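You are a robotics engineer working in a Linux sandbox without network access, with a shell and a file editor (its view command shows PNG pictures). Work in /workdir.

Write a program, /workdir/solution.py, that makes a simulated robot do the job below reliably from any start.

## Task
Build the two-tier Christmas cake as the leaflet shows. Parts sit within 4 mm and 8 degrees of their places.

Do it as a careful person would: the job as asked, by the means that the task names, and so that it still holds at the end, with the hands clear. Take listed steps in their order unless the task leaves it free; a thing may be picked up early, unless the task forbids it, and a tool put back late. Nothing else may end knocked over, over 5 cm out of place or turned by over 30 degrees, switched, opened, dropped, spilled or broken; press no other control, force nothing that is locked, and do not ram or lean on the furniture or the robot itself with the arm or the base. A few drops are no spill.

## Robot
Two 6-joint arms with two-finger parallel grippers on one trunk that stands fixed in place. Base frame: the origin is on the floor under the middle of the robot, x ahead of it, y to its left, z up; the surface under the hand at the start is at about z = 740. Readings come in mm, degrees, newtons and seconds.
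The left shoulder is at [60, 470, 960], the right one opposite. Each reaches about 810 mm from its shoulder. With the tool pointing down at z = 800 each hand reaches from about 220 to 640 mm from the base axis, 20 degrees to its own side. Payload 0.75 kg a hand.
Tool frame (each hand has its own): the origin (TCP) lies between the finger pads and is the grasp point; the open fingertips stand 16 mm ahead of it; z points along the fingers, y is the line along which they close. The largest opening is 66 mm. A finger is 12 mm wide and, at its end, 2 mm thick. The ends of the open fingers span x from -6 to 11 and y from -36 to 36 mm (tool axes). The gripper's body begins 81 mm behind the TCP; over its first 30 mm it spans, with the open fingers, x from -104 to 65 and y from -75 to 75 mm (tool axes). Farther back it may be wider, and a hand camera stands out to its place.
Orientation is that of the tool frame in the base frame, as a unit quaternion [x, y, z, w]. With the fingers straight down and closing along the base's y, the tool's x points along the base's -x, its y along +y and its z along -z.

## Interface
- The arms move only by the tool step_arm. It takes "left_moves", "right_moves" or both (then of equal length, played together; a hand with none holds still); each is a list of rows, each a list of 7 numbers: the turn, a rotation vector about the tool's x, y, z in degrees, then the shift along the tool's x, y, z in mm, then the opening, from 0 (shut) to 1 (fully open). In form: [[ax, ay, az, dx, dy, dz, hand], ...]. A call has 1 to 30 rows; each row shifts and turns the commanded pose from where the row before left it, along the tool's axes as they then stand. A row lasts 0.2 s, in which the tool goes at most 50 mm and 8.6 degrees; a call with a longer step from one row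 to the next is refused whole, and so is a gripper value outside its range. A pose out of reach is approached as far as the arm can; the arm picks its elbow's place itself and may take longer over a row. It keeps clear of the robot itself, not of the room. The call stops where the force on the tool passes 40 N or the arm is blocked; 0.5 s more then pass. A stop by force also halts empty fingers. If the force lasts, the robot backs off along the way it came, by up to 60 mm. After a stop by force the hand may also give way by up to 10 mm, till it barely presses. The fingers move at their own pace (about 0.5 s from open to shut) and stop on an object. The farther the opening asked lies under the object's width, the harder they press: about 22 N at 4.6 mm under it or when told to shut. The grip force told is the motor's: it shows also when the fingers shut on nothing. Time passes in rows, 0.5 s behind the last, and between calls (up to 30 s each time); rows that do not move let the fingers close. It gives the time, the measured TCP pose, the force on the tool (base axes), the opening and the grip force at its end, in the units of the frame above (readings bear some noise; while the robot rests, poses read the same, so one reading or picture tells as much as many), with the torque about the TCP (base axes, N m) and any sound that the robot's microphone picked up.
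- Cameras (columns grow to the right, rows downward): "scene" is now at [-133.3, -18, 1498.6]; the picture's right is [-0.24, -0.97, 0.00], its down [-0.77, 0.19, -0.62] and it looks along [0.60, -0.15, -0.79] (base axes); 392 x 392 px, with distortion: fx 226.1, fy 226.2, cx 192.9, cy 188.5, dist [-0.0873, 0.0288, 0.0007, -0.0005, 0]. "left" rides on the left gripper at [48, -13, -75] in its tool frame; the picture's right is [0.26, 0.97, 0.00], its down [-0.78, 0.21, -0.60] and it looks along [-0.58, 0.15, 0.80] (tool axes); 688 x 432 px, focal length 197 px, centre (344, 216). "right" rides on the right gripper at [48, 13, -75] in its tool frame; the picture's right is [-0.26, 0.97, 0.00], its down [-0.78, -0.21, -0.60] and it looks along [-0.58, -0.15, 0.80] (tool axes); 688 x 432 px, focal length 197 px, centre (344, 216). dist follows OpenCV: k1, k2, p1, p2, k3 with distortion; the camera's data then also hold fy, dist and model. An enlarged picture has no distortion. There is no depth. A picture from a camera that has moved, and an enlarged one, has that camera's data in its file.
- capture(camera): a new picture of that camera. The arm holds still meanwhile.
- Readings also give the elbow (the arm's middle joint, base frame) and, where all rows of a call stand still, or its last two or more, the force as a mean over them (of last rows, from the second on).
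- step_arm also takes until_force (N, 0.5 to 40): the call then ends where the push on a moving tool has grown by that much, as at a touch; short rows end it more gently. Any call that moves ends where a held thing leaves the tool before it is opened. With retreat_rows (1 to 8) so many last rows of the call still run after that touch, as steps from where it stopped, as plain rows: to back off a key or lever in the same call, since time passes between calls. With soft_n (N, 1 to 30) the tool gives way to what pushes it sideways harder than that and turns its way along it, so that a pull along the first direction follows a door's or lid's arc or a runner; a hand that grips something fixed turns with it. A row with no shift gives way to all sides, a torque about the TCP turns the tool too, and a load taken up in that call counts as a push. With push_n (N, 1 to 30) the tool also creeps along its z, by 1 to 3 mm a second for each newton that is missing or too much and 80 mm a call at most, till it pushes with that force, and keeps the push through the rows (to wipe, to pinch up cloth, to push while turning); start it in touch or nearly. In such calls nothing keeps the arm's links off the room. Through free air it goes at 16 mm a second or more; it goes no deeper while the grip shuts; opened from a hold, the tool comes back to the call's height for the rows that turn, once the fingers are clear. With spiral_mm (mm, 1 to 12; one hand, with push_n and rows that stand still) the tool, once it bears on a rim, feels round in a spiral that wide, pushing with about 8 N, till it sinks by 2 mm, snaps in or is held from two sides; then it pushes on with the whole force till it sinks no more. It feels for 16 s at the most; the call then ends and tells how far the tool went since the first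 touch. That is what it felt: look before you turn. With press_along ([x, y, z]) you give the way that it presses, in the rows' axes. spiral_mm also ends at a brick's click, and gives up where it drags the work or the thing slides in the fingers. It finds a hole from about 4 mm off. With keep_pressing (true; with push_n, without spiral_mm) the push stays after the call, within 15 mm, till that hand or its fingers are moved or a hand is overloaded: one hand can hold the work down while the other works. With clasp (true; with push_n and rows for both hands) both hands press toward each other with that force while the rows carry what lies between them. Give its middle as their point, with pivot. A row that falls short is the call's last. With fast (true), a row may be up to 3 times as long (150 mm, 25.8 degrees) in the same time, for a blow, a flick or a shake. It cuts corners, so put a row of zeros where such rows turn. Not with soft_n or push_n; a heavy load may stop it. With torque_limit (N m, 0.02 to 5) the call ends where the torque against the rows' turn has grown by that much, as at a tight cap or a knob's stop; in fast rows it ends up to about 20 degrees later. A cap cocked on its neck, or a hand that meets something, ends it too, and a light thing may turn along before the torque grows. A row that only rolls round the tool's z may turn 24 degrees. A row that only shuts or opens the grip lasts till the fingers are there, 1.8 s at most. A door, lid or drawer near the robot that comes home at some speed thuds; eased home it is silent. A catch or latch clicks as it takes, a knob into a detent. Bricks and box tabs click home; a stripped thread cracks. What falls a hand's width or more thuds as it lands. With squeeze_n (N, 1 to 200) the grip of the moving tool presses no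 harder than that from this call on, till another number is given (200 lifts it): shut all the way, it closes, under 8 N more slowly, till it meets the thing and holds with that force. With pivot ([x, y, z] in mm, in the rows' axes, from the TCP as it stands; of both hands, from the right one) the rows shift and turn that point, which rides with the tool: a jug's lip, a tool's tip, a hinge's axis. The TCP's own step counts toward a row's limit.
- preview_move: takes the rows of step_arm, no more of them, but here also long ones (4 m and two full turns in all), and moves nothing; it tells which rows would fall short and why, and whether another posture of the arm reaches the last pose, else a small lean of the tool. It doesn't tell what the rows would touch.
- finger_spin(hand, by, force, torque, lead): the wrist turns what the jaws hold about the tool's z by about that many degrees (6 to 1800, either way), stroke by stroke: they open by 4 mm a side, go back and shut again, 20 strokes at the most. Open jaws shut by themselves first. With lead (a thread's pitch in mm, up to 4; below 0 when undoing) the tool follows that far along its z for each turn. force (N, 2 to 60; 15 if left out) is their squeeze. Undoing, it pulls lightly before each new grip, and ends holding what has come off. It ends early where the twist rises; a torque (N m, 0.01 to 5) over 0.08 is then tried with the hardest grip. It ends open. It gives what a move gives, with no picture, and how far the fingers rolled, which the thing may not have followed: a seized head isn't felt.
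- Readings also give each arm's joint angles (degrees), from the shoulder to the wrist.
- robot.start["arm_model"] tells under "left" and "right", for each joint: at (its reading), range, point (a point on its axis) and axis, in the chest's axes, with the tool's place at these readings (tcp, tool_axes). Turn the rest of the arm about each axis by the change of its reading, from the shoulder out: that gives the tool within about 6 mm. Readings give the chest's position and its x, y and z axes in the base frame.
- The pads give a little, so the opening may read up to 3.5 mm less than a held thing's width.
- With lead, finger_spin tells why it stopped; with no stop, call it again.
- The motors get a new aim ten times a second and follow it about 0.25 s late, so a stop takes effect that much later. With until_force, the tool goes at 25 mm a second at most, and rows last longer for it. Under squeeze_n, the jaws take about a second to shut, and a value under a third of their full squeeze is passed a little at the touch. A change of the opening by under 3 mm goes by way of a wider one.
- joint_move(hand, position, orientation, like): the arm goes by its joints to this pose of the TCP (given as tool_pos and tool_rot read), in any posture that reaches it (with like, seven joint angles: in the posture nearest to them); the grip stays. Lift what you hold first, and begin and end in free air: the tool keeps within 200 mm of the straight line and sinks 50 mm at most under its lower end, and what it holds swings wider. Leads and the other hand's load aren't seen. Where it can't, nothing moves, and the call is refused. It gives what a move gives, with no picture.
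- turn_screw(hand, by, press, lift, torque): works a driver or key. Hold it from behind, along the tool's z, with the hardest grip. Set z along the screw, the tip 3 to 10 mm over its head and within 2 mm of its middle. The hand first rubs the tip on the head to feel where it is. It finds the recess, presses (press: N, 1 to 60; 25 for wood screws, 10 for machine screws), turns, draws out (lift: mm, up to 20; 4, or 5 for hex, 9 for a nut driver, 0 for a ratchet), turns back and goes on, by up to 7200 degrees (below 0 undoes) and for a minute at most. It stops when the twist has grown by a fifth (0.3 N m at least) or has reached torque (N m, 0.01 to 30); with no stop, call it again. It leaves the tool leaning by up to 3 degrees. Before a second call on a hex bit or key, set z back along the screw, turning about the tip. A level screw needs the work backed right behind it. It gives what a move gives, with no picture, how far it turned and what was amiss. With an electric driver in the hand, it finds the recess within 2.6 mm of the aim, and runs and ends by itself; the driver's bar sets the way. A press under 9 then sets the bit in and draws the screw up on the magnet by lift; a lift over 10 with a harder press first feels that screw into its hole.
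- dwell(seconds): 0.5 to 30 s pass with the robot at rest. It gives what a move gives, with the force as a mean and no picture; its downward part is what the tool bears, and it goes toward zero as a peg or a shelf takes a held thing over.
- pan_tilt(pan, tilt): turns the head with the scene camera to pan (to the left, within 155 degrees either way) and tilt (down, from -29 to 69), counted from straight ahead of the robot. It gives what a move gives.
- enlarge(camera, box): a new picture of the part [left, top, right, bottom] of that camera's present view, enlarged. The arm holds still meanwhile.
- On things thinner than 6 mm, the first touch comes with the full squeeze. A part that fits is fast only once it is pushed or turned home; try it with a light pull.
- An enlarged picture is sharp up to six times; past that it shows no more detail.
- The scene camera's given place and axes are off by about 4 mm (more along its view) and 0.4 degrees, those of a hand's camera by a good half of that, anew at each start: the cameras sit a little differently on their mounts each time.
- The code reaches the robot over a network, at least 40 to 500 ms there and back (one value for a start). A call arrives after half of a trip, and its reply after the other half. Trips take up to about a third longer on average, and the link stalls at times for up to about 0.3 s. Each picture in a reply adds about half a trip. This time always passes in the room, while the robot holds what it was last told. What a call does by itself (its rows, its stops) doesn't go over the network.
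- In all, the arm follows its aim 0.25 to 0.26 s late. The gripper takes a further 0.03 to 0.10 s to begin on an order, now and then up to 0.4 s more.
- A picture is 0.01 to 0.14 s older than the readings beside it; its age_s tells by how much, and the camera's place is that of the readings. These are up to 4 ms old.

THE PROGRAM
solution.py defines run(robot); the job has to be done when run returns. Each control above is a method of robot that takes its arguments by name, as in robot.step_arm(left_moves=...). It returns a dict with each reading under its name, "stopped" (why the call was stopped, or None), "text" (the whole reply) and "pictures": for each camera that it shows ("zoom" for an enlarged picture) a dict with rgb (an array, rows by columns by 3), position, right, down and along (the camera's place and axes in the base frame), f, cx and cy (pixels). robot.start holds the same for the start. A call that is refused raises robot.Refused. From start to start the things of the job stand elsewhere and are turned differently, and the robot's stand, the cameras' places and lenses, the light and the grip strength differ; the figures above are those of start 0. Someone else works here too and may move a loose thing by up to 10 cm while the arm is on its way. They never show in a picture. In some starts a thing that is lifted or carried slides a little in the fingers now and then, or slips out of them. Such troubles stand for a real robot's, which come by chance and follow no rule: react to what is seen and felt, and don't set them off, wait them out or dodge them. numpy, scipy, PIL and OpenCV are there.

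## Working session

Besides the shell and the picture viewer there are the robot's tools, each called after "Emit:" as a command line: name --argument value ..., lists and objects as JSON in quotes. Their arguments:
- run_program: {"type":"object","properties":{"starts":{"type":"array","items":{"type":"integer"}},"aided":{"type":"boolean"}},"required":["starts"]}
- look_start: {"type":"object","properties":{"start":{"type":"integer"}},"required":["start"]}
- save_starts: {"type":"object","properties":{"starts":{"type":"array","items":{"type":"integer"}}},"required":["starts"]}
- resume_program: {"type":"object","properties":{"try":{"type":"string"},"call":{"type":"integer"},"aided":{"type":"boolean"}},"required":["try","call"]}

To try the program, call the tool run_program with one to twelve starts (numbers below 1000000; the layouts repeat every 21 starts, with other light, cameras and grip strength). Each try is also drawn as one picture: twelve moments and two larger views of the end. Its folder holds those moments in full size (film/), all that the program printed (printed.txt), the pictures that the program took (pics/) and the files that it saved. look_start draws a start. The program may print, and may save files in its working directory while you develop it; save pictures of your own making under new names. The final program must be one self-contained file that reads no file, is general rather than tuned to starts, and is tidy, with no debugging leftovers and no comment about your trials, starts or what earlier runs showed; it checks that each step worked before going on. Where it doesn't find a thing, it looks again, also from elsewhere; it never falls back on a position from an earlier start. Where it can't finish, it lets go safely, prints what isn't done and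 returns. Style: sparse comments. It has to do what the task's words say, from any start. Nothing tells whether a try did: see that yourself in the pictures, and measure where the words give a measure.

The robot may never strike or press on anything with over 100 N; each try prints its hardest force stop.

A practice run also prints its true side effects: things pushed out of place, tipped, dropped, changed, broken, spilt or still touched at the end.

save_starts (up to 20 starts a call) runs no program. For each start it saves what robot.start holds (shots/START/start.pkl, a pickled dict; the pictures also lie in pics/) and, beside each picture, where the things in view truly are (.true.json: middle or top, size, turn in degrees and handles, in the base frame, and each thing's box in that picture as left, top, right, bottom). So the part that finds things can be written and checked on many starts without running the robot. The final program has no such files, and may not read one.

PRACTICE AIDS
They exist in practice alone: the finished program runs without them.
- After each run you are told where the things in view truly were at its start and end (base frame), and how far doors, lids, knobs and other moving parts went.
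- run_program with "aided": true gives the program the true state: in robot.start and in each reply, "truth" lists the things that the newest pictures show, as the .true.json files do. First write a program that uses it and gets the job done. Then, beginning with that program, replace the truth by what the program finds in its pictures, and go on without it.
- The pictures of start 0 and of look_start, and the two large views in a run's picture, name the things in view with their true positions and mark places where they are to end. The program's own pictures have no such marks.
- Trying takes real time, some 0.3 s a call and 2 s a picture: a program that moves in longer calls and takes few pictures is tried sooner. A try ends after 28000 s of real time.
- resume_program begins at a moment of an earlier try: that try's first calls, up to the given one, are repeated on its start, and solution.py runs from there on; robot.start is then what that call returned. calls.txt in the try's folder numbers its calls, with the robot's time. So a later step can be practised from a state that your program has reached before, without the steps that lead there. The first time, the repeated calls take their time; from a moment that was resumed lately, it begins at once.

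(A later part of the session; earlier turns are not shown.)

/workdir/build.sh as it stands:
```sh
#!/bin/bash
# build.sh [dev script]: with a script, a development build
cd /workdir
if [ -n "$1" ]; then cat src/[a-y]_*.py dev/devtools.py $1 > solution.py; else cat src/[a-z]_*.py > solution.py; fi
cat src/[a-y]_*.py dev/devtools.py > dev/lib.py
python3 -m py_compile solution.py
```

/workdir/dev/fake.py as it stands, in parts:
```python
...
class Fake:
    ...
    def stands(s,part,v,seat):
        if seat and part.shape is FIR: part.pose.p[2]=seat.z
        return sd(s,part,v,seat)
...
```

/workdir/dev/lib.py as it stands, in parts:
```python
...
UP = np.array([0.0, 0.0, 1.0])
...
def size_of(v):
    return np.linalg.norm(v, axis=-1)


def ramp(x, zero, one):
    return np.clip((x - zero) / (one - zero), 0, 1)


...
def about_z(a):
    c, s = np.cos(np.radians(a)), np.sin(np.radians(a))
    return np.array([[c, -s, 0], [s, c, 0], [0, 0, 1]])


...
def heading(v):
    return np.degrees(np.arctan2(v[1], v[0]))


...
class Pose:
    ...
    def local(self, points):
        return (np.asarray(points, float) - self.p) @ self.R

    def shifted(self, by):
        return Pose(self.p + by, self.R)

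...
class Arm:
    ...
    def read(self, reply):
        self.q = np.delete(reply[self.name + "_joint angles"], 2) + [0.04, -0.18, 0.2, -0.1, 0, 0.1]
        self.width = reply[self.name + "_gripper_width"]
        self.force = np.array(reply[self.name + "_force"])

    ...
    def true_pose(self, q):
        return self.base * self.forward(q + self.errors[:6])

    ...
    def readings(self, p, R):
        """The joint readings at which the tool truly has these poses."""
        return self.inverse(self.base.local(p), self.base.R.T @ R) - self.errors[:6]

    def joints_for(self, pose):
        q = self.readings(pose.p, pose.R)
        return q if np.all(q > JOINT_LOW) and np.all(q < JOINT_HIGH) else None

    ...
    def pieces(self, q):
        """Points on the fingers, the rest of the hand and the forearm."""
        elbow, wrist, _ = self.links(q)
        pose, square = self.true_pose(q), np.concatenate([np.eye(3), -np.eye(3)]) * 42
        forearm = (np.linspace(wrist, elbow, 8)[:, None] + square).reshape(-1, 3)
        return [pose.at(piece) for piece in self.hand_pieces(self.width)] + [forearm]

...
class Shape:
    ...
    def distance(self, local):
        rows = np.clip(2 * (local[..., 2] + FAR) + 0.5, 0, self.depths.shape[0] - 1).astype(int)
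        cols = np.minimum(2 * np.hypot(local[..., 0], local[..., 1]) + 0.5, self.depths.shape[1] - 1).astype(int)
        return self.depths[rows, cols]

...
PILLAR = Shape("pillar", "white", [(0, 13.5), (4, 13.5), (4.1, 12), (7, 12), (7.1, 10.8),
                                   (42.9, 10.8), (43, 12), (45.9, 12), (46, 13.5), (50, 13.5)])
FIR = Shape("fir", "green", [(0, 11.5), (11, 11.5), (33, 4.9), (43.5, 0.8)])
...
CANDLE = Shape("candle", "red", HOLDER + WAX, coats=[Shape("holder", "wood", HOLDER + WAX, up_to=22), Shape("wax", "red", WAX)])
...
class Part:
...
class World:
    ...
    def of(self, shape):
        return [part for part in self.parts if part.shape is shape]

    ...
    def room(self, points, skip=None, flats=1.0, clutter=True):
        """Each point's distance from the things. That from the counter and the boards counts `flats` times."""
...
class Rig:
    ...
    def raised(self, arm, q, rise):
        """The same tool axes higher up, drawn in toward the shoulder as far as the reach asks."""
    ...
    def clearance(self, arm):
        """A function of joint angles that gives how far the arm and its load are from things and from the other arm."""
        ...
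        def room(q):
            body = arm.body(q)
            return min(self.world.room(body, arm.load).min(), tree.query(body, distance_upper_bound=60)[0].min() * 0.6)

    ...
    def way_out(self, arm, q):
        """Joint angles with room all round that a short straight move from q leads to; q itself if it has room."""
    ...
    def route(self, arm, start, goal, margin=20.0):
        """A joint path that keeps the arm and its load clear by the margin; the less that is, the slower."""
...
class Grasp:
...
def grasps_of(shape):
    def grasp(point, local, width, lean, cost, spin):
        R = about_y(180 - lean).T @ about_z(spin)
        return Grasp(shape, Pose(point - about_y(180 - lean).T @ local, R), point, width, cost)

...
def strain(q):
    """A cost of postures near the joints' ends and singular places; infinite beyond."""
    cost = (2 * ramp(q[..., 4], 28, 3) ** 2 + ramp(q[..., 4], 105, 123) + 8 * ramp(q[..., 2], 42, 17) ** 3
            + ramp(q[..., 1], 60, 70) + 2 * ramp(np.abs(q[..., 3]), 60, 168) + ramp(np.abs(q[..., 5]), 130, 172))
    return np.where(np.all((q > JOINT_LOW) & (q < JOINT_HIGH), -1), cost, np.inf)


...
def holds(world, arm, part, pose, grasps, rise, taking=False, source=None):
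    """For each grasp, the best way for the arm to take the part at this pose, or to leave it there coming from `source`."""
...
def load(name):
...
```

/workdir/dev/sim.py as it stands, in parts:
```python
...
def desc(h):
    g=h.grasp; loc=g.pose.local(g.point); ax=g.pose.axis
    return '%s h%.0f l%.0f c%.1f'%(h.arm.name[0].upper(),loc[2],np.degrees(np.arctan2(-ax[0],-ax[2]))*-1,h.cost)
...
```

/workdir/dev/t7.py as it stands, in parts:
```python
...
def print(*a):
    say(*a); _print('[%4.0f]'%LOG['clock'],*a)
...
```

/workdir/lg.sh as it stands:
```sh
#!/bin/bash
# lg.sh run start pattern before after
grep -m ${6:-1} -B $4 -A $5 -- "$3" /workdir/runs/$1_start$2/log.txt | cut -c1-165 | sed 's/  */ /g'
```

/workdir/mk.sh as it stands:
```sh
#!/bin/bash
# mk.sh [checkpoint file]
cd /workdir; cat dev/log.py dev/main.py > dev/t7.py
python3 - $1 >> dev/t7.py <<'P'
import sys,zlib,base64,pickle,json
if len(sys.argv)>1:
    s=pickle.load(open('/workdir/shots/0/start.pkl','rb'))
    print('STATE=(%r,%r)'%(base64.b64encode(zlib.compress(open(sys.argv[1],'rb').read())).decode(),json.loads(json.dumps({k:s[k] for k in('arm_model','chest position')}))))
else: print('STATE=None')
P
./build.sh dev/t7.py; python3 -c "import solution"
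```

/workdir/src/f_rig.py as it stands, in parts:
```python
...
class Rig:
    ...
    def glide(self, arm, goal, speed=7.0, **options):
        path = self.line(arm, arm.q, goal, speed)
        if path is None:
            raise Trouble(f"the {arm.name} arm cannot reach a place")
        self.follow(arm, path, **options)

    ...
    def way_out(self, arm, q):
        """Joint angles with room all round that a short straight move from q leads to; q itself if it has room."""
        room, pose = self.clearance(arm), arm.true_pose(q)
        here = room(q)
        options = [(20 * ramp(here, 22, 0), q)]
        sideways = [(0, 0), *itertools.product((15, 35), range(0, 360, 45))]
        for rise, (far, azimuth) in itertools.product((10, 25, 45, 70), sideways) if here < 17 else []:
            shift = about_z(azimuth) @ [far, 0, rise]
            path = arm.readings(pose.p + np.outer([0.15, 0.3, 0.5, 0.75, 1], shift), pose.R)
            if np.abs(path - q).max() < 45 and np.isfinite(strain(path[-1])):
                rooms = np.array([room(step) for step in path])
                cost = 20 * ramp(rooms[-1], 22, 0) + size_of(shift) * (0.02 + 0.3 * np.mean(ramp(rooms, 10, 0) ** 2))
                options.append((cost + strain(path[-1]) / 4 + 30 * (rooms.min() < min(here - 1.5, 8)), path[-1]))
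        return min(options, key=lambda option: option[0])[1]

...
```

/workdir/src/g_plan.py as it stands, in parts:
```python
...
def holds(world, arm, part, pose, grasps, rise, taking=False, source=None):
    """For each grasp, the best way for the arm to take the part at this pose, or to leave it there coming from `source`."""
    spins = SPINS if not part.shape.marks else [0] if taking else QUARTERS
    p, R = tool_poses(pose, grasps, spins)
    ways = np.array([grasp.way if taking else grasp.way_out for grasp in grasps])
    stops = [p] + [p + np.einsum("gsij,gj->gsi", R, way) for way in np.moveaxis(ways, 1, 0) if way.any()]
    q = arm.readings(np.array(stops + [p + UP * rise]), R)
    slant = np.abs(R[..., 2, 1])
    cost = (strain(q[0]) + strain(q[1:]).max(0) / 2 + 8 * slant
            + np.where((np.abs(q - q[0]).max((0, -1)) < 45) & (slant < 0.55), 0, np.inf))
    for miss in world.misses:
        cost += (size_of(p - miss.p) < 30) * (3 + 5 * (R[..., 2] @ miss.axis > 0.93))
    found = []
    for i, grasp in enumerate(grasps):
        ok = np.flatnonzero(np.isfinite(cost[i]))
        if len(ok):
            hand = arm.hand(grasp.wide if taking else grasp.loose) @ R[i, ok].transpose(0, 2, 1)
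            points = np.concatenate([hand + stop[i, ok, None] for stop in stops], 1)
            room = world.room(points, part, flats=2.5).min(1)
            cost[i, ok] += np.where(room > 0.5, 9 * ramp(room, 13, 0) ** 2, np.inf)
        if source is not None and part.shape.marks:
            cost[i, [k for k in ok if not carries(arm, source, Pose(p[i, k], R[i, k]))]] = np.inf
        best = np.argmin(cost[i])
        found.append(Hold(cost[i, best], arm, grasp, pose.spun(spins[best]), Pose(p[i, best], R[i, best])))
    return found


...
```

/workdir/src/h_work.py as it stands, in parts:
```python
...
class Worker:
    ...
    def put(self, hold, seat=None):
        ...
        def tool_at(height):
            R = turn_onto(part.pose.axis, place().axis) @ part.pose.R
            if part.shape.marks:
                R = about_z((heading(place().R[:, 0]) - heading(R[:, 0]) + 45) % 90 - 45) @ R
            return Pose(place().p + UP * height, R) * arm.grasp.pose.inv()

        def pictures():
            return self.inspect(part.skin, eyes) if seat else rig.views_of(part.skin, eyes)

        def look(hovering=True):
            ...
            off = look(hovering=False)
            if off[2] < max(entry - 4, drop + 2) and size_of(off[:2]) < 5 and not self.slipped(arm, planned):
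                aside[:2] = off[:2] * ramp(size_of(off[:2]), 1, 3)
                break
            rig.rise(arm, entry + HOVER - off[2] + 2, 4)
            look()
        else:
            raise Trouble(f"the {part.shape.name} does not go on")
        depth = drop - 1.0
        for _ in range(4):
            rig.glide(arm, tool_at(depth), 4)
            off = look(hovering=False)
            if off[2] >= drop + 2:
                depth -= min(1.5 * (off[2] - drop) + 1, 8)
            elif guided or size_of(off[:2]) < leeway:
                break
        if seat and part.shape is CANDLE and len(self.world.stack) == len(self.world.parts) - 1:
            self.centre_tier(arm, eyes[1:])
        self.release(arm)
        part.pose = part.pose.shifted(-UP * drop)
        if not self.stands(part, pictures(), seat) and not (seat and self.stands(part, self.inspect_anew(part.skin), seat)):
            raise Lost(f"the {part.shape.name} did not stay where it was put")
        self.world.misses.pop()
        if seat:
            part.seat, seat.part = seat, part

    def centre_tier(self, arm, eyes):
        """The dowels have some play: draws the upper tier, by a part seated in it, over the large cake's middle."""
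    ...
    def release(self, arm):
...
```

```bash
cd /workdir/dev && sed -n 56,80p fake.py; cat > u8.py <<'P'
from fs import *
import glob
def setup(ck):
    d=load(ck); w=World(); rig=Rig(types.SimpleNamespace(start=st),w)
    for s,pose,seated in d['parts']: w.parts.append(Part(s,pose)); w.parts[-1].seat=seated or None
    w.boards=d['boards']; w.clutter=d['clutter'].astype(float)
    for a,x in zip(rig.arms,d['arms']): a.__dict__.update(x)
    return w,rig
if __name__=='__main__':
  w,rig=setup('/workdir/runs/027_start48/ck_0951.pkl')
  fir=[p for p in w.of(FIR) if p.seat is None][0]; arm=rig.right
  hs=sorted([h for h in holds(w,arm,fir,fir.pose,grasps_of(FIR),30,taking=True) if np.isfinite(h.cost)],key=lambda h:h.cost+h.grasp.cost)
  print(arm.width,arm.q.round())
  for h in hs:
    goal=h.tool*Pose(h.grasp.way[0]); q=arm.joints_for(goal); room=rig.clearance(arm); end=rig.way_out(arm,q)
    print(desc(h),heading(h.tool.axis).round(),h.grasp.way[0],q.round(),'room',room(q).round(1),'end',(arm.true_pose(end).p-goal.p).round(),room(end).round(1),[rig.route(arm,arm.q,end,m) is not None for m in (20,13,8)])
    print([ (r, None if (x:=rig.raised(arm,end,r)) is None else ((arm.true_pose(x).p-goal.p).round(),room(x).round(1))) for r in (40,80,130,200)])
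    print([w.room(x,None).min().round(1) for x in arm.pieces(q)])
P
python u8.py
```

```text
    job.prepare=lambda:[rig.jump(a,a.q if ck else rig.parked(a)) for a in rig.arms]
    job.survey=lambda *a:[rig.park(a) for a in rig.arms]
    g=Worker.grip
    def grip(s,part,hold,look): f.want[hold.arm.name]=hold.grasp.width; return g(s,part,hold,look)
    job.worker.grip=types.MethodType(grip,job.worker)
    wt=Worker.watch
    def watch(s,*a):
        r=wt(s,*a)
        if not r: print('  no watcher',[p.shape.name for p in w.stack][-1:],len(w.stack))
        return r
    job.worker.watch=types.MethodType(watch,job.worker)
    sd=Worker.stands
    def stands(s,part,v,seat):
        if seat and part.shape is FIR: part.pose.p[2]=seat.z
        return sd(s,part,v,seat)
    job.worker.stands=types.MethodType(stands,job.worker)
    t=time.time()
    try: job.build()
    except Trouble as e: print('GAVE UP',e)
    job.stand_down(); job.report(); print(k,'calls',f.calls,'pics',f.pics,'t %.0f'%f.t,'cpu %.0f'%(time.time()-t),flush=True)
    return job
if __name__=='__main__':
    for k in sys.argv[1].split(','):
        try: main(int(k))
        except Exception: traceback.print_exc()
24.3 [ 37.  40.  50. -14.  90.  83.]
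R h30 l-51 c7.7 20.0 [ -0.  -0. -36.] [ 41.  59.  57. -52.  22.  56.] room 3.0 end [-0.  0.  0.] 3.0 [False, False, False]
[(40, (array([ 0.,  0., 40.]), np.float64(6.0))), (80, (array([-0.,  0., 80.]), np.float64(21.0))), (130, (array([ -0.,   0., 130.]), np.float64(30.0))), (200, (array([  0.,   0., 200.]), np.float64(30.0)))]
[np.float64(25.5), np.float64(20.2), np.float64(3.0), np.float64(30.0), np.float64(30.0), np.float64(24.5), np.float64(30.0)]
R h30 l-47 c8.9 30.0 [ -0.  -0. -36.] [ 38.  59.  56. -18.  21.  15.] room 1.0 end [25. 25. 10.] 16.1 [True, True, True]
[(40, (array([25., 25., 50.]), np.float64(29.7))), (80, (array([25., 25., 90.]), np.float64(30.0))), (130, (array([ 13.,  16., 140.]), np.float64(30.0))), (200, (array([  0.,   7., 210.]), np.float64(30.0)))]
[np.float64(24.8), np.float64(18.3), np.float64(1.0), np.float64(20.6), np.float64(30.0), np.float64(4.3), np.float64(30.0)]
R h30 l47 c9.6 20.0 [ -0.  -0. -36.] [  41.   60.   55.  -40.   26. -136.] room 1.0 end [-0. 35. 10.] 20.1 [False, True, True]
[(40, (array([-0., 35., 50.]), np.float64(29.7))), (80, (array([-0., 35., 90.]), np.float64(30.0))), (130, (array([ -0.,  35., 140.]), np.float64(30.0))), (200, (array([-12.,  26., 210.]), np.float64(30.0)))]
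[np.float64(19.4), np.float64(24.8), np.float64(1.0), np.float64(30.0), np.float64(17.5), np.float64(24.6), np.float64(30.0)]
```

```bash
cd /workdir/dev && cat > u9.py <<'P'
from u8 import *
w,rig=setup('/workdir/runs/027_start48/ck_0951.pkl')
fir=[p for p in w.of(FIR) if p.seat is None][0]; arm=rig.right
h=sorted([h for h in holds(w,arm,fir,fir.pose,grasps_of(FIR),30,taking=True) if np.isfinite(h.cost)],key=lambda h:h.cost+h.grasp.cost)[0]
goal=h.tool*Pose(h.grasp.way[0]); q=arm.joints_for(goal); room=rig.clearance(arm); pose=goal; here=room(q)
body=arm.body(q); print({p.shape.name+str(i):float(p.shape.distance(p.pose.local(body)).min().round(1)) for i,p in enumerate(w.parts) if p.shape.distance(p.pose.local(body)).min()<25})
out=[]
for rise,(far,az) in itertools.product((0,10,25,45,70),[(0,0),*itertools.product((15,35,55),range(0,360,45))]):
    shift=about_z(az)@[far,0,rise]
    path=arm.readings(pose.p+np.outer([0.15,0.3,0.5,0.75,1],shift),pose.R)
    if np.abs(path-q).max()<45 and np.isfinite(strain(path[-1])):
        rooms=np.array([room(s) for s in path])
        cost=20*ramp(rooms[-1],22,0)+size_of(shift)*(0.02+0.3*np.mean(ramp(rooms,10,0)**2))+strain(path[-1])/4
        out.append((round(cost,1),rise,far,az,rooms.round(1),rooms.min()<min(here-1.5,8)))
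for o in sorted(out,key=lambda o:o[0])[:14]: print(o)
P
python u9.py
```

```text
{'large cake0': 20.2, 'tier plate1': 3.0, 'fir11': 22.0, 'pillar18': 22.5}
(np.float64(2.6), 0, 35, 90, array([ 3.4,  3.6,  8.7, 16.9, 22.1]), np.False_)
(np.float64(3.9), 10, 55, 90, array([ 2. ,  7. , 17.5, 28. , 30. ]), np.False_)
(np.float64(4.1), 0, 55, 135, array([ 3. ,  3.5,  8.7, 18.3, 28. ]), np.False_)
(np.float64(4.9), 10, 35, 90, array([ 2. ,  1.1,  8. , 15.2, 21.1]), np.True_)
(np.float64(5.4), 25, 55, 90, array([-0.5,  7. , 13.2, 26. , 30. ]), np.True_)
(np.float64(6.7), 10, 55, 135, array([ 1.6,  0.5,  7.5, 18. , 29.1]), np.True_)
(np.float64(7.1), 45, 55, 90, array([-0.5,  4.6, 12. , 26.7, 30. ]), np.True_)
(np.float64(8.1), 25, 35, 90, array([-0.5,  1. ,  5.9, 11. , 19.7]), np.True_)
(np.float64(8.8), 25, 55, 135, array([-0.5,  0. ,  7.1, 16. , 28.1]), np.True_)
(np.float64(8.9), 70, 55, 90, array([ 3. ,  1. , 13.6, 30. , 30. ]), np.True_)
(np.float64(9.0), 45, 35, 90, array([-0.5,  1.8,  2.1, 11.9, 24.4]), np.True_)
(np.float64(9.6), 70, 15, 45, array([ 3. , -1. ,  3.6, 19.8, 30. ]), np.True_)
(np.float64(9.6), 70, 15, 90, array([ 3. , -1. ,  3.6, 19.8, 30. ]), np.True_)
(np.float64(9.7), 70, 35, 90, array([ 3. , -1. ,  5. , 24.4, 30. ]), np.True_)
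```

```bash
cd /workdir && python - <<'P'
p='src/f_rig.py'; s=open(p).read()
s=s.replace("sideways = [(0, 0), *itertools.product((15, 35), range(0, 360, 45))]","sideways = [(0, 0), *itertools.product((15, 35, 55), range(0, 360, 45))]")
s=s.replace("itertools.product((10, 25, 45, 70), sideways) if here < 17","itertools.product((2, 10, 25, 45, 70), sideways) if here < 17")
open(p,'w').write(s)
p='src/g_plan.py'; s=open(p).read()
old="        cost += (size_of(p - miss.p) < 30) * (3 + 5 * (R[..., 2] @ miss.axis > 0.93))\n"
assert old in s
s=s.replace(old,"        alike = R[..., 2] @ miss.axis\n        cost += (size_of(p - miss.p) < 30) * (3 + 4 * (alike > 0.93) + 2 * (alike > 0.998))\n")
open(p,'w').write(s)
p='src/h_work.py'; s=open(p).read()
old=s[s.index("        depth = drop - 1.0\n"):s.index("        if not self.stands(part, pictures(), seat)")]
new='''        depth, slides = drop - 1.0, guided and part.shape is PILLAR  # It goes the last of the way by its own weight.
        for _ in range(4):
            rig.glide(arm, tool_at(depth), 4)
            off = look(hovering=False)
            if off[2] >= drop + (7 if slides else 2):
                depth -= min(1.5 * (off[2] - drop) + 1, 8)
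            elif guided or size_of(off[:2]) < leeway:
                break
        if seat and part.shape is CANDLE and len(self.world.stack) == len(self.world.parts) - 1:
            self.centre_tier(arm, eyes[1:])
        self.release(arm)
        part.pose = part.pose.shifted(-UP * (off[2] if slides else drop))
'''
s=s.replace(old,new)
open(p,'w').write(s)
P
./mk.sh; cd dev; python u8.py | grep "^R"; (for k in 6 13 14 7 10 1; do (timeout 550 python fake.py $k 2>&1 | grep -i "trying\|gave\|built\|calls\|Error" | sort | uniq -c | sed "s/^/$k: /") & done; wait)
```

```text
R h30 l-51 c7.7 20.0 [ -0.  -0. -36.] [ 41.  59.  57. -52.  22.  56.] room 3.0 end [-0. 35.  2.] 22.8 [True, True, True]
R h30 l-47 c8.9 30.0 [ -0.  -0. -36.] [ 38.  59.  56. -18.  21.  15.] room 1.0 end [-0. 55. 10.] 30.0 [True, True, True]
R h30 l47 c9.6 20.0 [ -0.  -0. -36.] [  41.   60.   55.  -40.   26. -136.] room 1.0 end [-0. 35.  2.] 22.8 [True, True, True]
7:       1 7 calls 338 pics 452 t 1208 cpu 149
7:       1 the cake is built
14:       1 14 calls 353 pics 461 t 1251 cpu 179
14:       1 the cake is built
10:       1 10 calls 326 pics 467 t 1186 cpu 200
10:       1 the cake is built
6:       1 6 calls 375 pics 500 t 1339 cpu 201
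6:       1 the cake is built
13:       1 13 calls 360 pics 498 t 1307 cpu 202
13:       1 the cake is built
1:       1 1 calls 337 pics 468 t 1215 cpu 207
1:       1 the cake is built
```

```bash
cd /workdir && ./lg.sh 027 49 "cannot reach" 50 8 1 | grep -v " st " | tail -20; echo; ./lg.sh 027 68 "^\[ 265\] st 70" 32 10 1 | grep -v " st "
```

```text
[1073] release right
[1079] set_grip right 29 -> 29.0
[1082] fit 581 fir [ 481.6 -242. 871.1] d [ 0.3 -0.7 0.8] rot [ 0.4 0.1 -0. ] tilt 0.6 met [0.97 0.92 0.93]
[1082] stands True fir off [-0.2 0. 1.1] tilt 0.6
[1082] CHECKPOINT 840 seated 13
[1082] take fir tilt 0 right h22 lean48 az30 c2.3 at [604. 25. 740.]
[1096] set_grip right 28 -> 29.0
[1101] fit 582 fir [603.8 27.4 740.1] d [0.2 1.9 0. ] rot [0. 0. 0.] tilt 0.1 met [0.9 nan]
[1102] glide right miss [ 0.7 -2.1 1.9] force [ 3. 4.9 -2.3] q2 57 q4 19
[1104] glide right miss [ 0.7 -2.4 1.7] force [ 0.6 0. -0.3] q2 57 q4 19
[1105] set_grip right 28 -> 29.0
[1106] trying again: the right arm cannot reach a place
[1106] CHECKPOINT 852 seated 13
[1106] take fir tilt 0 right h26 lean51 az60 c4.4 at [604. 27. 740.]
[1112] set_grip right 27 -> 27.0
[1116] fit 583 fir [601.5 27.5 740.1] d [-2.3 0. 0. ] rot [0. 0. 0.] tilt 0.1 met [0.76 0.54]
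[1117] glide right miss [-1.4 0.8 0.7] force [ 6.4 4.2 -2.5] q2 58 q4 20
[1120] glide right miss [-0.9 -0.4 1. ] force [-6.5 -3.4 1.6] q2 42 q4 24
[1120] fit 584 fir [601.7 28.1 740.1] d [0.1 0.7 0. ] rot [0. 0. 0.] tilt 0.1 met [0.81 0.23]
[1121] glide right miss [-0.8 -1.1 -0.8] force [ 0.7 0.6 -1. ] q2 41 q4 24
```

```bash
cd /workdir && ./build.sh && wc solution.py && python -m pyflakes solution.py 2>&1 | head; grep -n "#" solution.py | cut -c1-170; grep -n "open(\|pickle\|truth\|print(" solution.py; awk 'length>140' solution.py | wc -l; sed -n 1,60p solution.py
```

```text
 1905 12013 97644 solution.py
python3.13: No module named pyflakes
178:# ---------------------------------------------------------------- arms
184:# Joint offsets, base shift, base tilt, camera shift, camera turn: how far each may be off.
328:# ---------------------------------------------------------------- calibration on the counter's grain
422:# ---------------------------------------------------------------- round shapes and their outlines in pictures
581:# ---------------------------------------------------------------- what stands on the counter
584:STAND = 178.0, 848.0  # The arms keep out of the robot's own stand: below this x and z.
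586:# How a loose part may rest: its tilt, the height of its foot over the ground, the heights at which its colour shows.
660:        self.misses, self.phantoms = [], []  # Tool poses that failed; parts that a closer look did not bear out.
840:# ---------------------------------------------------------------- moving and looking
1148:# ---------------------------------------------------------------- choosing grasps and ways
1154:# The point of the fingers, its height on the part, the part's width there, the leans from its axis, a cost.
1183:        self.squeeze = 200 if shape is not FIR else 2 if self.height > 16 else 6  # A hard grip presses a cone out.
1199:        # Wider than the jaws open, it is wedged where the fingers part toward their roots.
1418:# ---------------------------------------------------------------- handling parts
1662:        depth, slides = drop - 1.0, guided and part.shape is PILLAR  # It goes the last of the way by its own weight.
1742:# ---------------------------------------------------------------- the job
1144:        print(f"calibrated on {len(sightings)} pictures, misfit {misfit:.2f} px")
1845:                    print(f"trying again: {trouble}")
1895:        print(f"not in place: {missing}" if missing else "the cake is built")
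1903:        print(f"stopping: {trouble}")
1
"""Builds the two-tier Christmas cake. Lengths are in mm, angles in degrees, forces in N."""
import contextlib
import functools
import itertools
from collections import namedtuple

import cv2
import numpy as np
from scipy import ndimage
from scipy.optimize import least_squares
from scipy.spatial import cKDTree
from scipy.spatial.transform import Rotation

COUNTER = 740.0
UP = np.array([0.0, 0.0, 1.0])


class Trouble(Exception):
    """A step did not work."""


def unit(v):
    v = np.asarray(v, float)
    return v / (np.linalg.norm(v, axis=-1, keepdims=True) + 1e-12)


def size_of(v):
    return np.linalg.norm(v, axis=-1)


def ramp(x, zero, one):
    return np.clip((x - zero) / (one - zero), 0, 1)


def turn(v):
    return cv2.Rodrigues(np.radians(np.asarray(v, float)))[0]


def turn_of(R):
    return Rotation.from_matrix(R).as_rotvec(degrees=True)


def about_z(a):
    c, s = np.cos(np.radians(a)), np.sin(np.radians(a))
    return np.array([[c, -s, 0], [s, c, 0], [0, 0, 1]])


def about_y(a):
    c, s = np.cos(np.radians(a)), np.sin(np.radians(a))
    return np.array([[c, 0, s], [0, 1, 0], [-s, 0, c]])


def heading(v):
    return np.degrees(np.arctan2(v[1], v[0]))


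def angle_between(a, b):
    return np.degrees(np.arccos(np.clip(unit(a) @ unit(b), -1, 1)))
```

```bash
cd /workdir && cat > dev/unused.py <<'P'
import ast,re,collections
s=open('/workdir/solution.py').read(); t=ast.parse(s)
names=[]
for n in ast.walk(t):
    if isinstance(n,(ast.FunctionDef,ast.ClassDef)): names.append(n.name)
for n in t.body:
    if isinstance(n,ast.Assign):
        for x in n.targets: names+=[y.id for y in ast.walk(x) if isinstance(y,ast.Name)]
    if isinstance(n,(ast.Import,ast.ImportFrom)): names+=[(a.asname or a.name) for a in n.names]
for n in ast.walk(t):
    if isinstance(n,ast.Attribute) and isinstance(n.ctx,ast.Store): names.append(n.attr)
print([n for n in set(names) if len(re.findall(r'\b'+n+r'\b',s))<2])
loads=collections.Counter(n.attr for n in ast.walk(t) if isinstance(n,ast.Attribute) and isinstance(n.ctx,ast.Load))
print({n.attr for n in ast.walk(t) if isinstance(n,ast.Attribute) and isinstance(n.ctx,ast.Store) and not loads[n.attr]})
P
python dev/unused.py; cat src/e_world.py
```

```text
['__mul__', 'force']
{'force'}


# ---------------------------------------------------------------- what stands on the counter

BOARD_TOP, BOARD_HALF, CAKE_TOP = COUNTER + 18, np.array([145, 111, 18]), COUNTER + 76
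STAND = 178.0, 848.0  # The arms keep out of the robot's own stand: below this x and z.
VOXEL, VOXEL_CORNER, VOXEL_COUNT = 8.0, np.array([330.0, -660.0, COUNTER + 4]), (62, 158, 42)
# How a loose part may rest: its tilt, the height of its foot over the ground, the heights at which its colour shows.
RESTS = {DOWEL: [(0, -15, (60, 122)), (90, 6, (5, 123))], CANDLE: [(0, -15, (27, 57)), (92.6, 8.2, (25, 57))],
         PILLAR: [(0, 0, (4, 46)), (90, 13.5, (3, 47))], FIR: [(0, 0, (3, 28)), (109, 14.5, (3, 30))]}


class Part:
    def __init__(self, shape, pose):
        self.shape, self.pose, self.seat = shape, pose, None

    @property
    def middle(self):
        return self.pose.at([0, 0, self.shape.length / 2])

    @property
    def top(self):
        return self.pose.at([0, 0, self.shape.length])

    @property
    def skin(self):
        return self.pose.at(self.shape.skin)

    @property
    def tilt(self):
        return angle_between(self.pose.axis, UP)

    def overlaps(self, other):
        core = self.pose.at(np.outer(np.linspace(0.3, 0.9, 7), [0, 0, self.shape.length]))
        return other.shape.distance(other.pose.local(core)).min() < 2


def dark_spots(view):
    """Middles and areas of the compact dark spots on white, in pixels."""
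    low = view.soft.min(2)
    around = cv2.morphologyEx(low, cv2.MORPH_CLOSE, np.ones((29, 29), np.uint8))
    dark = (low < 0.72 * around) & (around > 0.55 * view.bright) & (view.open > 0)
    _, _, stats, middles = cv2.connectedComponentsWithStats(dark.astype(np.uint8))
    compact = stats[1:, 4] > 0.55 * stats[1:, 2] * stats[1:, 3]
    return middles[1:][compact], stats[1:, 4][compact]


def best_views(views, point):
    """The sharpest views of a point: one from the head, three from the hands."""
    def sharpness(view):
        return view.f / size_of(view.pose.p - point) * view.shows(point + 25 * np.r_[np.eye(3), -np.eye(3)]).mean() ** 2

    ranked = sorted((v for v in views if v.shows(point)), key=sharpness, reverse=True)
    return [v for v in ranked if v.camera == "scene"][:1] + [v for v in ranked if v.camera != "scene"][:3]


def bar_score(shape, band, feet, axis, views):
    """How much the views show a bar of the shape's colour and width from each foot along the axis."""
    heights = np.linspace(*band, 5)
    radii = shape.radius_at(heights)[:, None]
    total, weight = np.zeros((2, 2, len(feet)))
    for view in views:
        line = feet[:, None] + heights[:, None] * axis
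        shown = view.shows(line).mean(1)
        use = shown > 0.7
        if use.any():
            line = line[use]
            side = unit(np.cross(axis, line - view.pose.p))
            score = 1.0
            for sign in (-1, 1):
                inner, outer = (sample(view.soft, view.project(line + sign * side * r)) for r in (0.55 * radii, radii + 4))
                step = size_of(inner - outer) / (25 + 0.35 * size_of(inner))
                score = np.minimum(score, tint(inner, shape.colour, view.bright) * ramp(step, 0.05, 0.6))
            total[int(view.camera == "scene"), use] += score.mean(1)
            weight[int(view.camera == "scene"), use] += 1
    return (total[0] + total[1] / np.maximum(weight[1], 1)) / (weight[0] + (weight[1] > 0) + 0.4)


class World:
    def __init__(self):
        self.parts, self.boards, self.clutter = [], [], None
        self.misses, self.phantoms = [], []  # Tool poses that failed; parts that a closer look did not bear out.

    def of(self, shape):
        return [part for part in self.parts if part.shape is shape]

    @property
    def stack(self):
        """The large cake and what is built on it."""
        return [part for part in self.parts if part.seat or part.shape is LARGE_CAKE]

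    def room(self, points, skip=None, flats=1.0, clutter=True):
        """Each point's distance from the things. That from the counter and the boards counts `flats` times."""
        flat = points.reshape(-1, 3)
        x, y, z = np.ascontiguousarray(flat.T)
        room = z - COUNTER
        low = np.flatnonzero(z < BOARD_TOP + FAR)
        for pose in self.boards:
            out = np.abs(pose.local(flat[low])) - BOARD_HALF
            room[low] = np.minimum(room[low], size_of(np.maximum(out, 0)) + np.minimum(out.max(1), 0))
        room = np.minimum(room * flats, FAR)
        for part in self.parts:
            if part is not skip:
                skin = part.skin
                a, b = skin.min(0) - FAR, skin.max(0) + FAR
                near = np.flatnonzero((z < b[2]) & (y > a[1]) & (y < b[1]) & (x > a[0]) & (x < b[0]))
                if len(near):
                    room[near] = np.minimum(room[near], part.shape.distance(part.pose.local(flat[near])))
        if clutter:
            room = np.minimum(room, np.hypot(np.maximum(x - STAND[0], 0), np.maximum(z - STAND[1], 0)))
        if clutter and self.clutter is not None:
            cell = [np.clip((v - c) / VOXEL + 0.5, 0, n - 1).astype(int) for v, c, n in zip((x, y, z), VOXEL_CORNER, VOXEL_COUNT)]
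            room = np.minimum(room, self.clutter[tuple(cell)])
        return room.reshape(points.shape[:-1])

    def hides(self, skip=None):
        def hidden(points, eye):
            steps = np.r_[0:30:3, 30:190:5]
            rays = points[:, None] + unit(eye - points)[:, None] * steps[:, None]
            return (self.room(rays, skip, clutter=False) < np.minimum(steps / 15 - 0.9, 1.2)).any(1)

        return hidden

    def ground(self, xy):
        """The height of the surface at each place."""
        z = np.full(len(xy), COUNTER)
        for pose in self.boards:
            z[(np.abs((xy - pose.p[:2]) @ pose.R[:2, :2]) < BOARD_HALF[:2]).all(1)] = BOARD_TOP
        for part in self.parts:
            for shape, radius, height in ((LARGE_CAKE, 91, 76), (PLATE, 76, 4), (SMALL_CAKE, 40, 50)):
                if part.shape is shape:
                    on = size_of(xy - part.pose.p[:2]) < radius
                    z[on] = np.maximum(z[on], part.pose.p[2] + height)
        return z

    def find_boards(self, views):
        votes, count = np.zeros((2, *MAP_SHAPE), np.float32)
        for group in [[v for v in views if v.camera == "scene"]] + [[v] for v in views if v.camera != "scene"]:
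            rgb, seen = mosaic(group, BOARD_TOP)
            rgb, bright = cv2.blur(rgb, (3, 3)) * group[0].gains, group[0].bright
            votes, count = votes + seen * tint(rgb, "wood", bright) * ramp(rgb[..., 0] / bright, 0.3, 0.5), count + seen
        wood, sides = (votes / np.maximum(count, 1)).astype(np.float32), 2 * BOARD_HALF[:2]
        self.boards = []
        for _ in range(2):
            fits = []
            for angle in np.arange(-90, 90, 1.5):
                frame = np.c_[about_z(-angle)[:2, :2] * 2, [0, 0]]
                frame[:, 2] = np.array(MAP_SHAPE[::-1]) / 2 - frame[:, :2] @ [350, 350]
                level = cv2.warpAffine(wood, frame, (700, 700), flags=cv2.WARP_INVERSE_MAP)
                inner, outer = (cv2.boxFilter(level, -1, tuple(sides[::-1] // 2 + rim), normalize=False) for rim in (0, 16))
                _, score, _, pixel = cv2.minMaxLoc(2 * inner - outer)
                fits.append((score, Pose([*(MAP_CORNER + (frame @ [*pixel, 1])[::-1]), COUNTER], about_z(angle))))
            score, pose = max(fits, key=lambda fit: fit[0])
            if score > 0.2 * sides.prod() / 4:
                self.boards.append(pose)
                corners = pose.at((BOARD_HALF + 10) * [[1, 1, 0], [1, -1, 0], [-1, -1, 0], [-1, 1, 0]])[:, :2] - MAP_CORNER
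                cv2.fillConvexPoly(wood, corners[:, ::-1].astype(np.int32), 0)

    def find_disc(self, shape, views):
        """Finds a cake or the plate by its square of holes."""
        hole, place = shape.marks[0]
        radius, guesses = place.p[0], []
        for view in views:
            pixels, areas = dark_spots(view)
            for ground in (COUNTER, BOARD_TOP):
                spots = view.on_level(pixels, ground + place.p[2])
                ratio = areas * (size_of(spots - view.pose.p) / view.f / hole.radius) ** 2 / np.pi
                spots = spots[(ratio > 0.25) & (ratio < 3)][:, :2]
                for a, b in itertools.combinations(spots, 2):
                    middle, arm = (a + b) / 2, (a - b) / 2
                    if abs(size_of(arm) - radius) < 0.4 + radius / 40:
                        others = [size_of(spots - middle - s * arm[::-1] * [-1, 1]).min() < 2.2 for s in (-1, 1)]
                        if any(others) and self.ground(middle[None])[0] == ground:
                            guesses.append((sum(others), Pose([*middle, ground], about_z(heading(arm) % 90))))
        tried, fits = [], []
        for _, pose in sorted(guesses, key=lambda guess: -guess[0]):
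            if len(tried) < 8 and all(size_of(pose.p - p) > 5 for p in tried):
                tried.append(pose.p)
                pose, met = fit_pose(shape, pose, best_views(views, pose.at([0, 0, place.p[2]])), [2, 2, 0.2, 0.1, 0.1, 2],
                                     self.hides())
                fits.append((agreement(met), pose))
        quality, pose = max(fits, key=lambda fit: fit[0], default=(0, None))
        if quality > 0.45:
            self.parts.append(Part(shape, pose))

    def guesses(self, shape, rest, views):
        """Parts resting in this way that the views may show, the likeliest first."""
        tilt, rise, band = rest
        xy = np.mgrid[225:740:3, -650:440:3].reshape(2, -1).T.astype(float)
        ground, centre, guesses = self.ground(xy), np.mean(band), []
        places = np.c_[xy, ground + rise + centre * np.cos(np.radians(tilt))][(rise >= 0) | (ground == BOARD_TOP)]
        coloured, seen = np.zeros((2, len(places)))
        for view in views:
            share = cv2.dilate(tint(view.soft, shape.colour, view.bright), np.ones((9, 9), np.uint8))
            shown = view.shows(places)
            coloured, seen = coloured + shown * sample(share, view.project(places)), seen + shown
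        places = places[coloured > 0.3 * np.maximum(seen, 1)]
        places = places[self.room(places, clutter=False) > 2]
        yaws = {DOWEL: range(0, 180, 4), PILLAR: range(0, 180, 15)}.get(shape, range(0, 360, 15))
        for R in [about_z(yaw) @ about_y(tilt) for yaw in yaws] if tilt else [np.eye(3)]:
            feet = places - centre * R[:, 2]
            score = bar_score(shape, band, feet, R[:, 2], views)
            guesses += [(score[i], Pose(feet[i], R)) for i in np.argsort(-score)[:100 if tilt else 900] if score[i] > 0.15]
        return [Part(shape, pose) for _, pose in sorted(guesses, key=lambda guess: -guess[0])]

    def quality(self, part, band, views, met):
        """How well the views bear out a part at its pose."""
        line = part.pose.at(np.outer(np.linspace(*band, 5), UP))
        clear = [view for view in views if self.hides(part)(line, view.pose.p).mean() < 0.3]
        bar = bar_score(part.shape, band, part.pose.p[None], part.pose.axis, clear)[0]
        return agreement(met) * min(1, 0.3 + 1.4 * bar) * min(1, 0.5 + 0.25 * np.isfinite(met).sum())

    def find_parts(self, shape, views, wanted, least):
        """Searches every surface for loose parts: standing, lying, or propped on something."""
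        def best(least):
            chosen = []
            for quality, part in sorted(fits, key=lambda fit: -fit[0]):
                if quality > least and not any(part.overlaps(other) for other in self.parts + chosen):
                    chosen.append(part)
            return chosen[:wanted]

        fits = []
        standing, lying = RESTS[shape]
        for rest, tries, handicap, sink, sway in ((standing, 45, 0, 0.5, 2.5 if shape is CANDLE else 0.5),
                                                  (lying, 25, 0.08, 0.5, 0.5), (lying, 14, 0.16, 6, 9)):
            tried, sure = [], best(0.62)
            for guess in self.guesses(shape, rest, views) if len(sure) < wanted else []:
                if len(tried) == tries or len(sure) == wanted:
                    break
                if any(guess.overlaps(other) for other in sure) or any(
                        size_of(guess.middle - o.middle) < (22 if rest[0] else 8) and guess.pose.axis @ o.pose.axis > 0 for o in tried):
                    continue
                near = best_views(views, guess.middle)
                pose, met = fit_pose(shape, guess.pose, near, [3, 3, sink, sway, sway, 6 if rest[0] else 0.1], self.hides())
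                part = Part(shape, pose)
                refuted = sum(other.shape is shape and part.overlaps(other) for other in self.phantoms)
                fits.append((self.quality(part, rest[2], near, met) - handicap - 0.15 * refuted, part))
                tried, sure = tried + [guess], best(0.62)
        self.parts += best(least)

    def find_clutter(self, views):
        """Whatever else hides the counter from every camera is something to keep away from."""
        self.clutter = None
        cells = np.moveaxis(np.indices(VOXEL_COUNT), 0, -1) * VOXEL + VOXEL_CORNER
        solid, seen = np.ones(VOXEL_COUNT, bool), np.zeros(VOXEL_COUNT, bool)
        for view in views:
            high, low = (f(cv2.blur(view.soft, (5, 5)), 2) for f in (np.max, np.min))
            stone = (high - low < 0.35 * high + 6) & (low < 0.55 * view.bright)
            shown = view.shows(cells)
            solid &= ~(shown & (sample(stone.astype(np.uint8), view.project(cells)) > 0))
            seen |= shown
        known = self.ground(cells[:, :, 0, :2].reshape(-1, 2)).reshape(VOXEL_COUNT[:2]) > COUNTER
        known = ndimage.binary_dilation(known, np.ones((3, 3)), 3) | (self.room(cells[:, :, 1] + [0, 0, 20]) < 14)
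        footing = ndimage.binary_opening(solid[..., 0] & seen[..., 0] & ~known, np.ones((2, 2)))
        solid = np.logical_and.accumulate(solid, 2) & footing[..., None]
        solid[[0, -1]], solid[:, [0, -1]], solid[..., -1] = False, False, False
        if solid.any():
            self.clutter = ndimage.distance_transform_edt(~solid) * VOXEL - VOXEL / 2
            self.clutter[0] = np.maximum(self.clutter[0], FAR)
```

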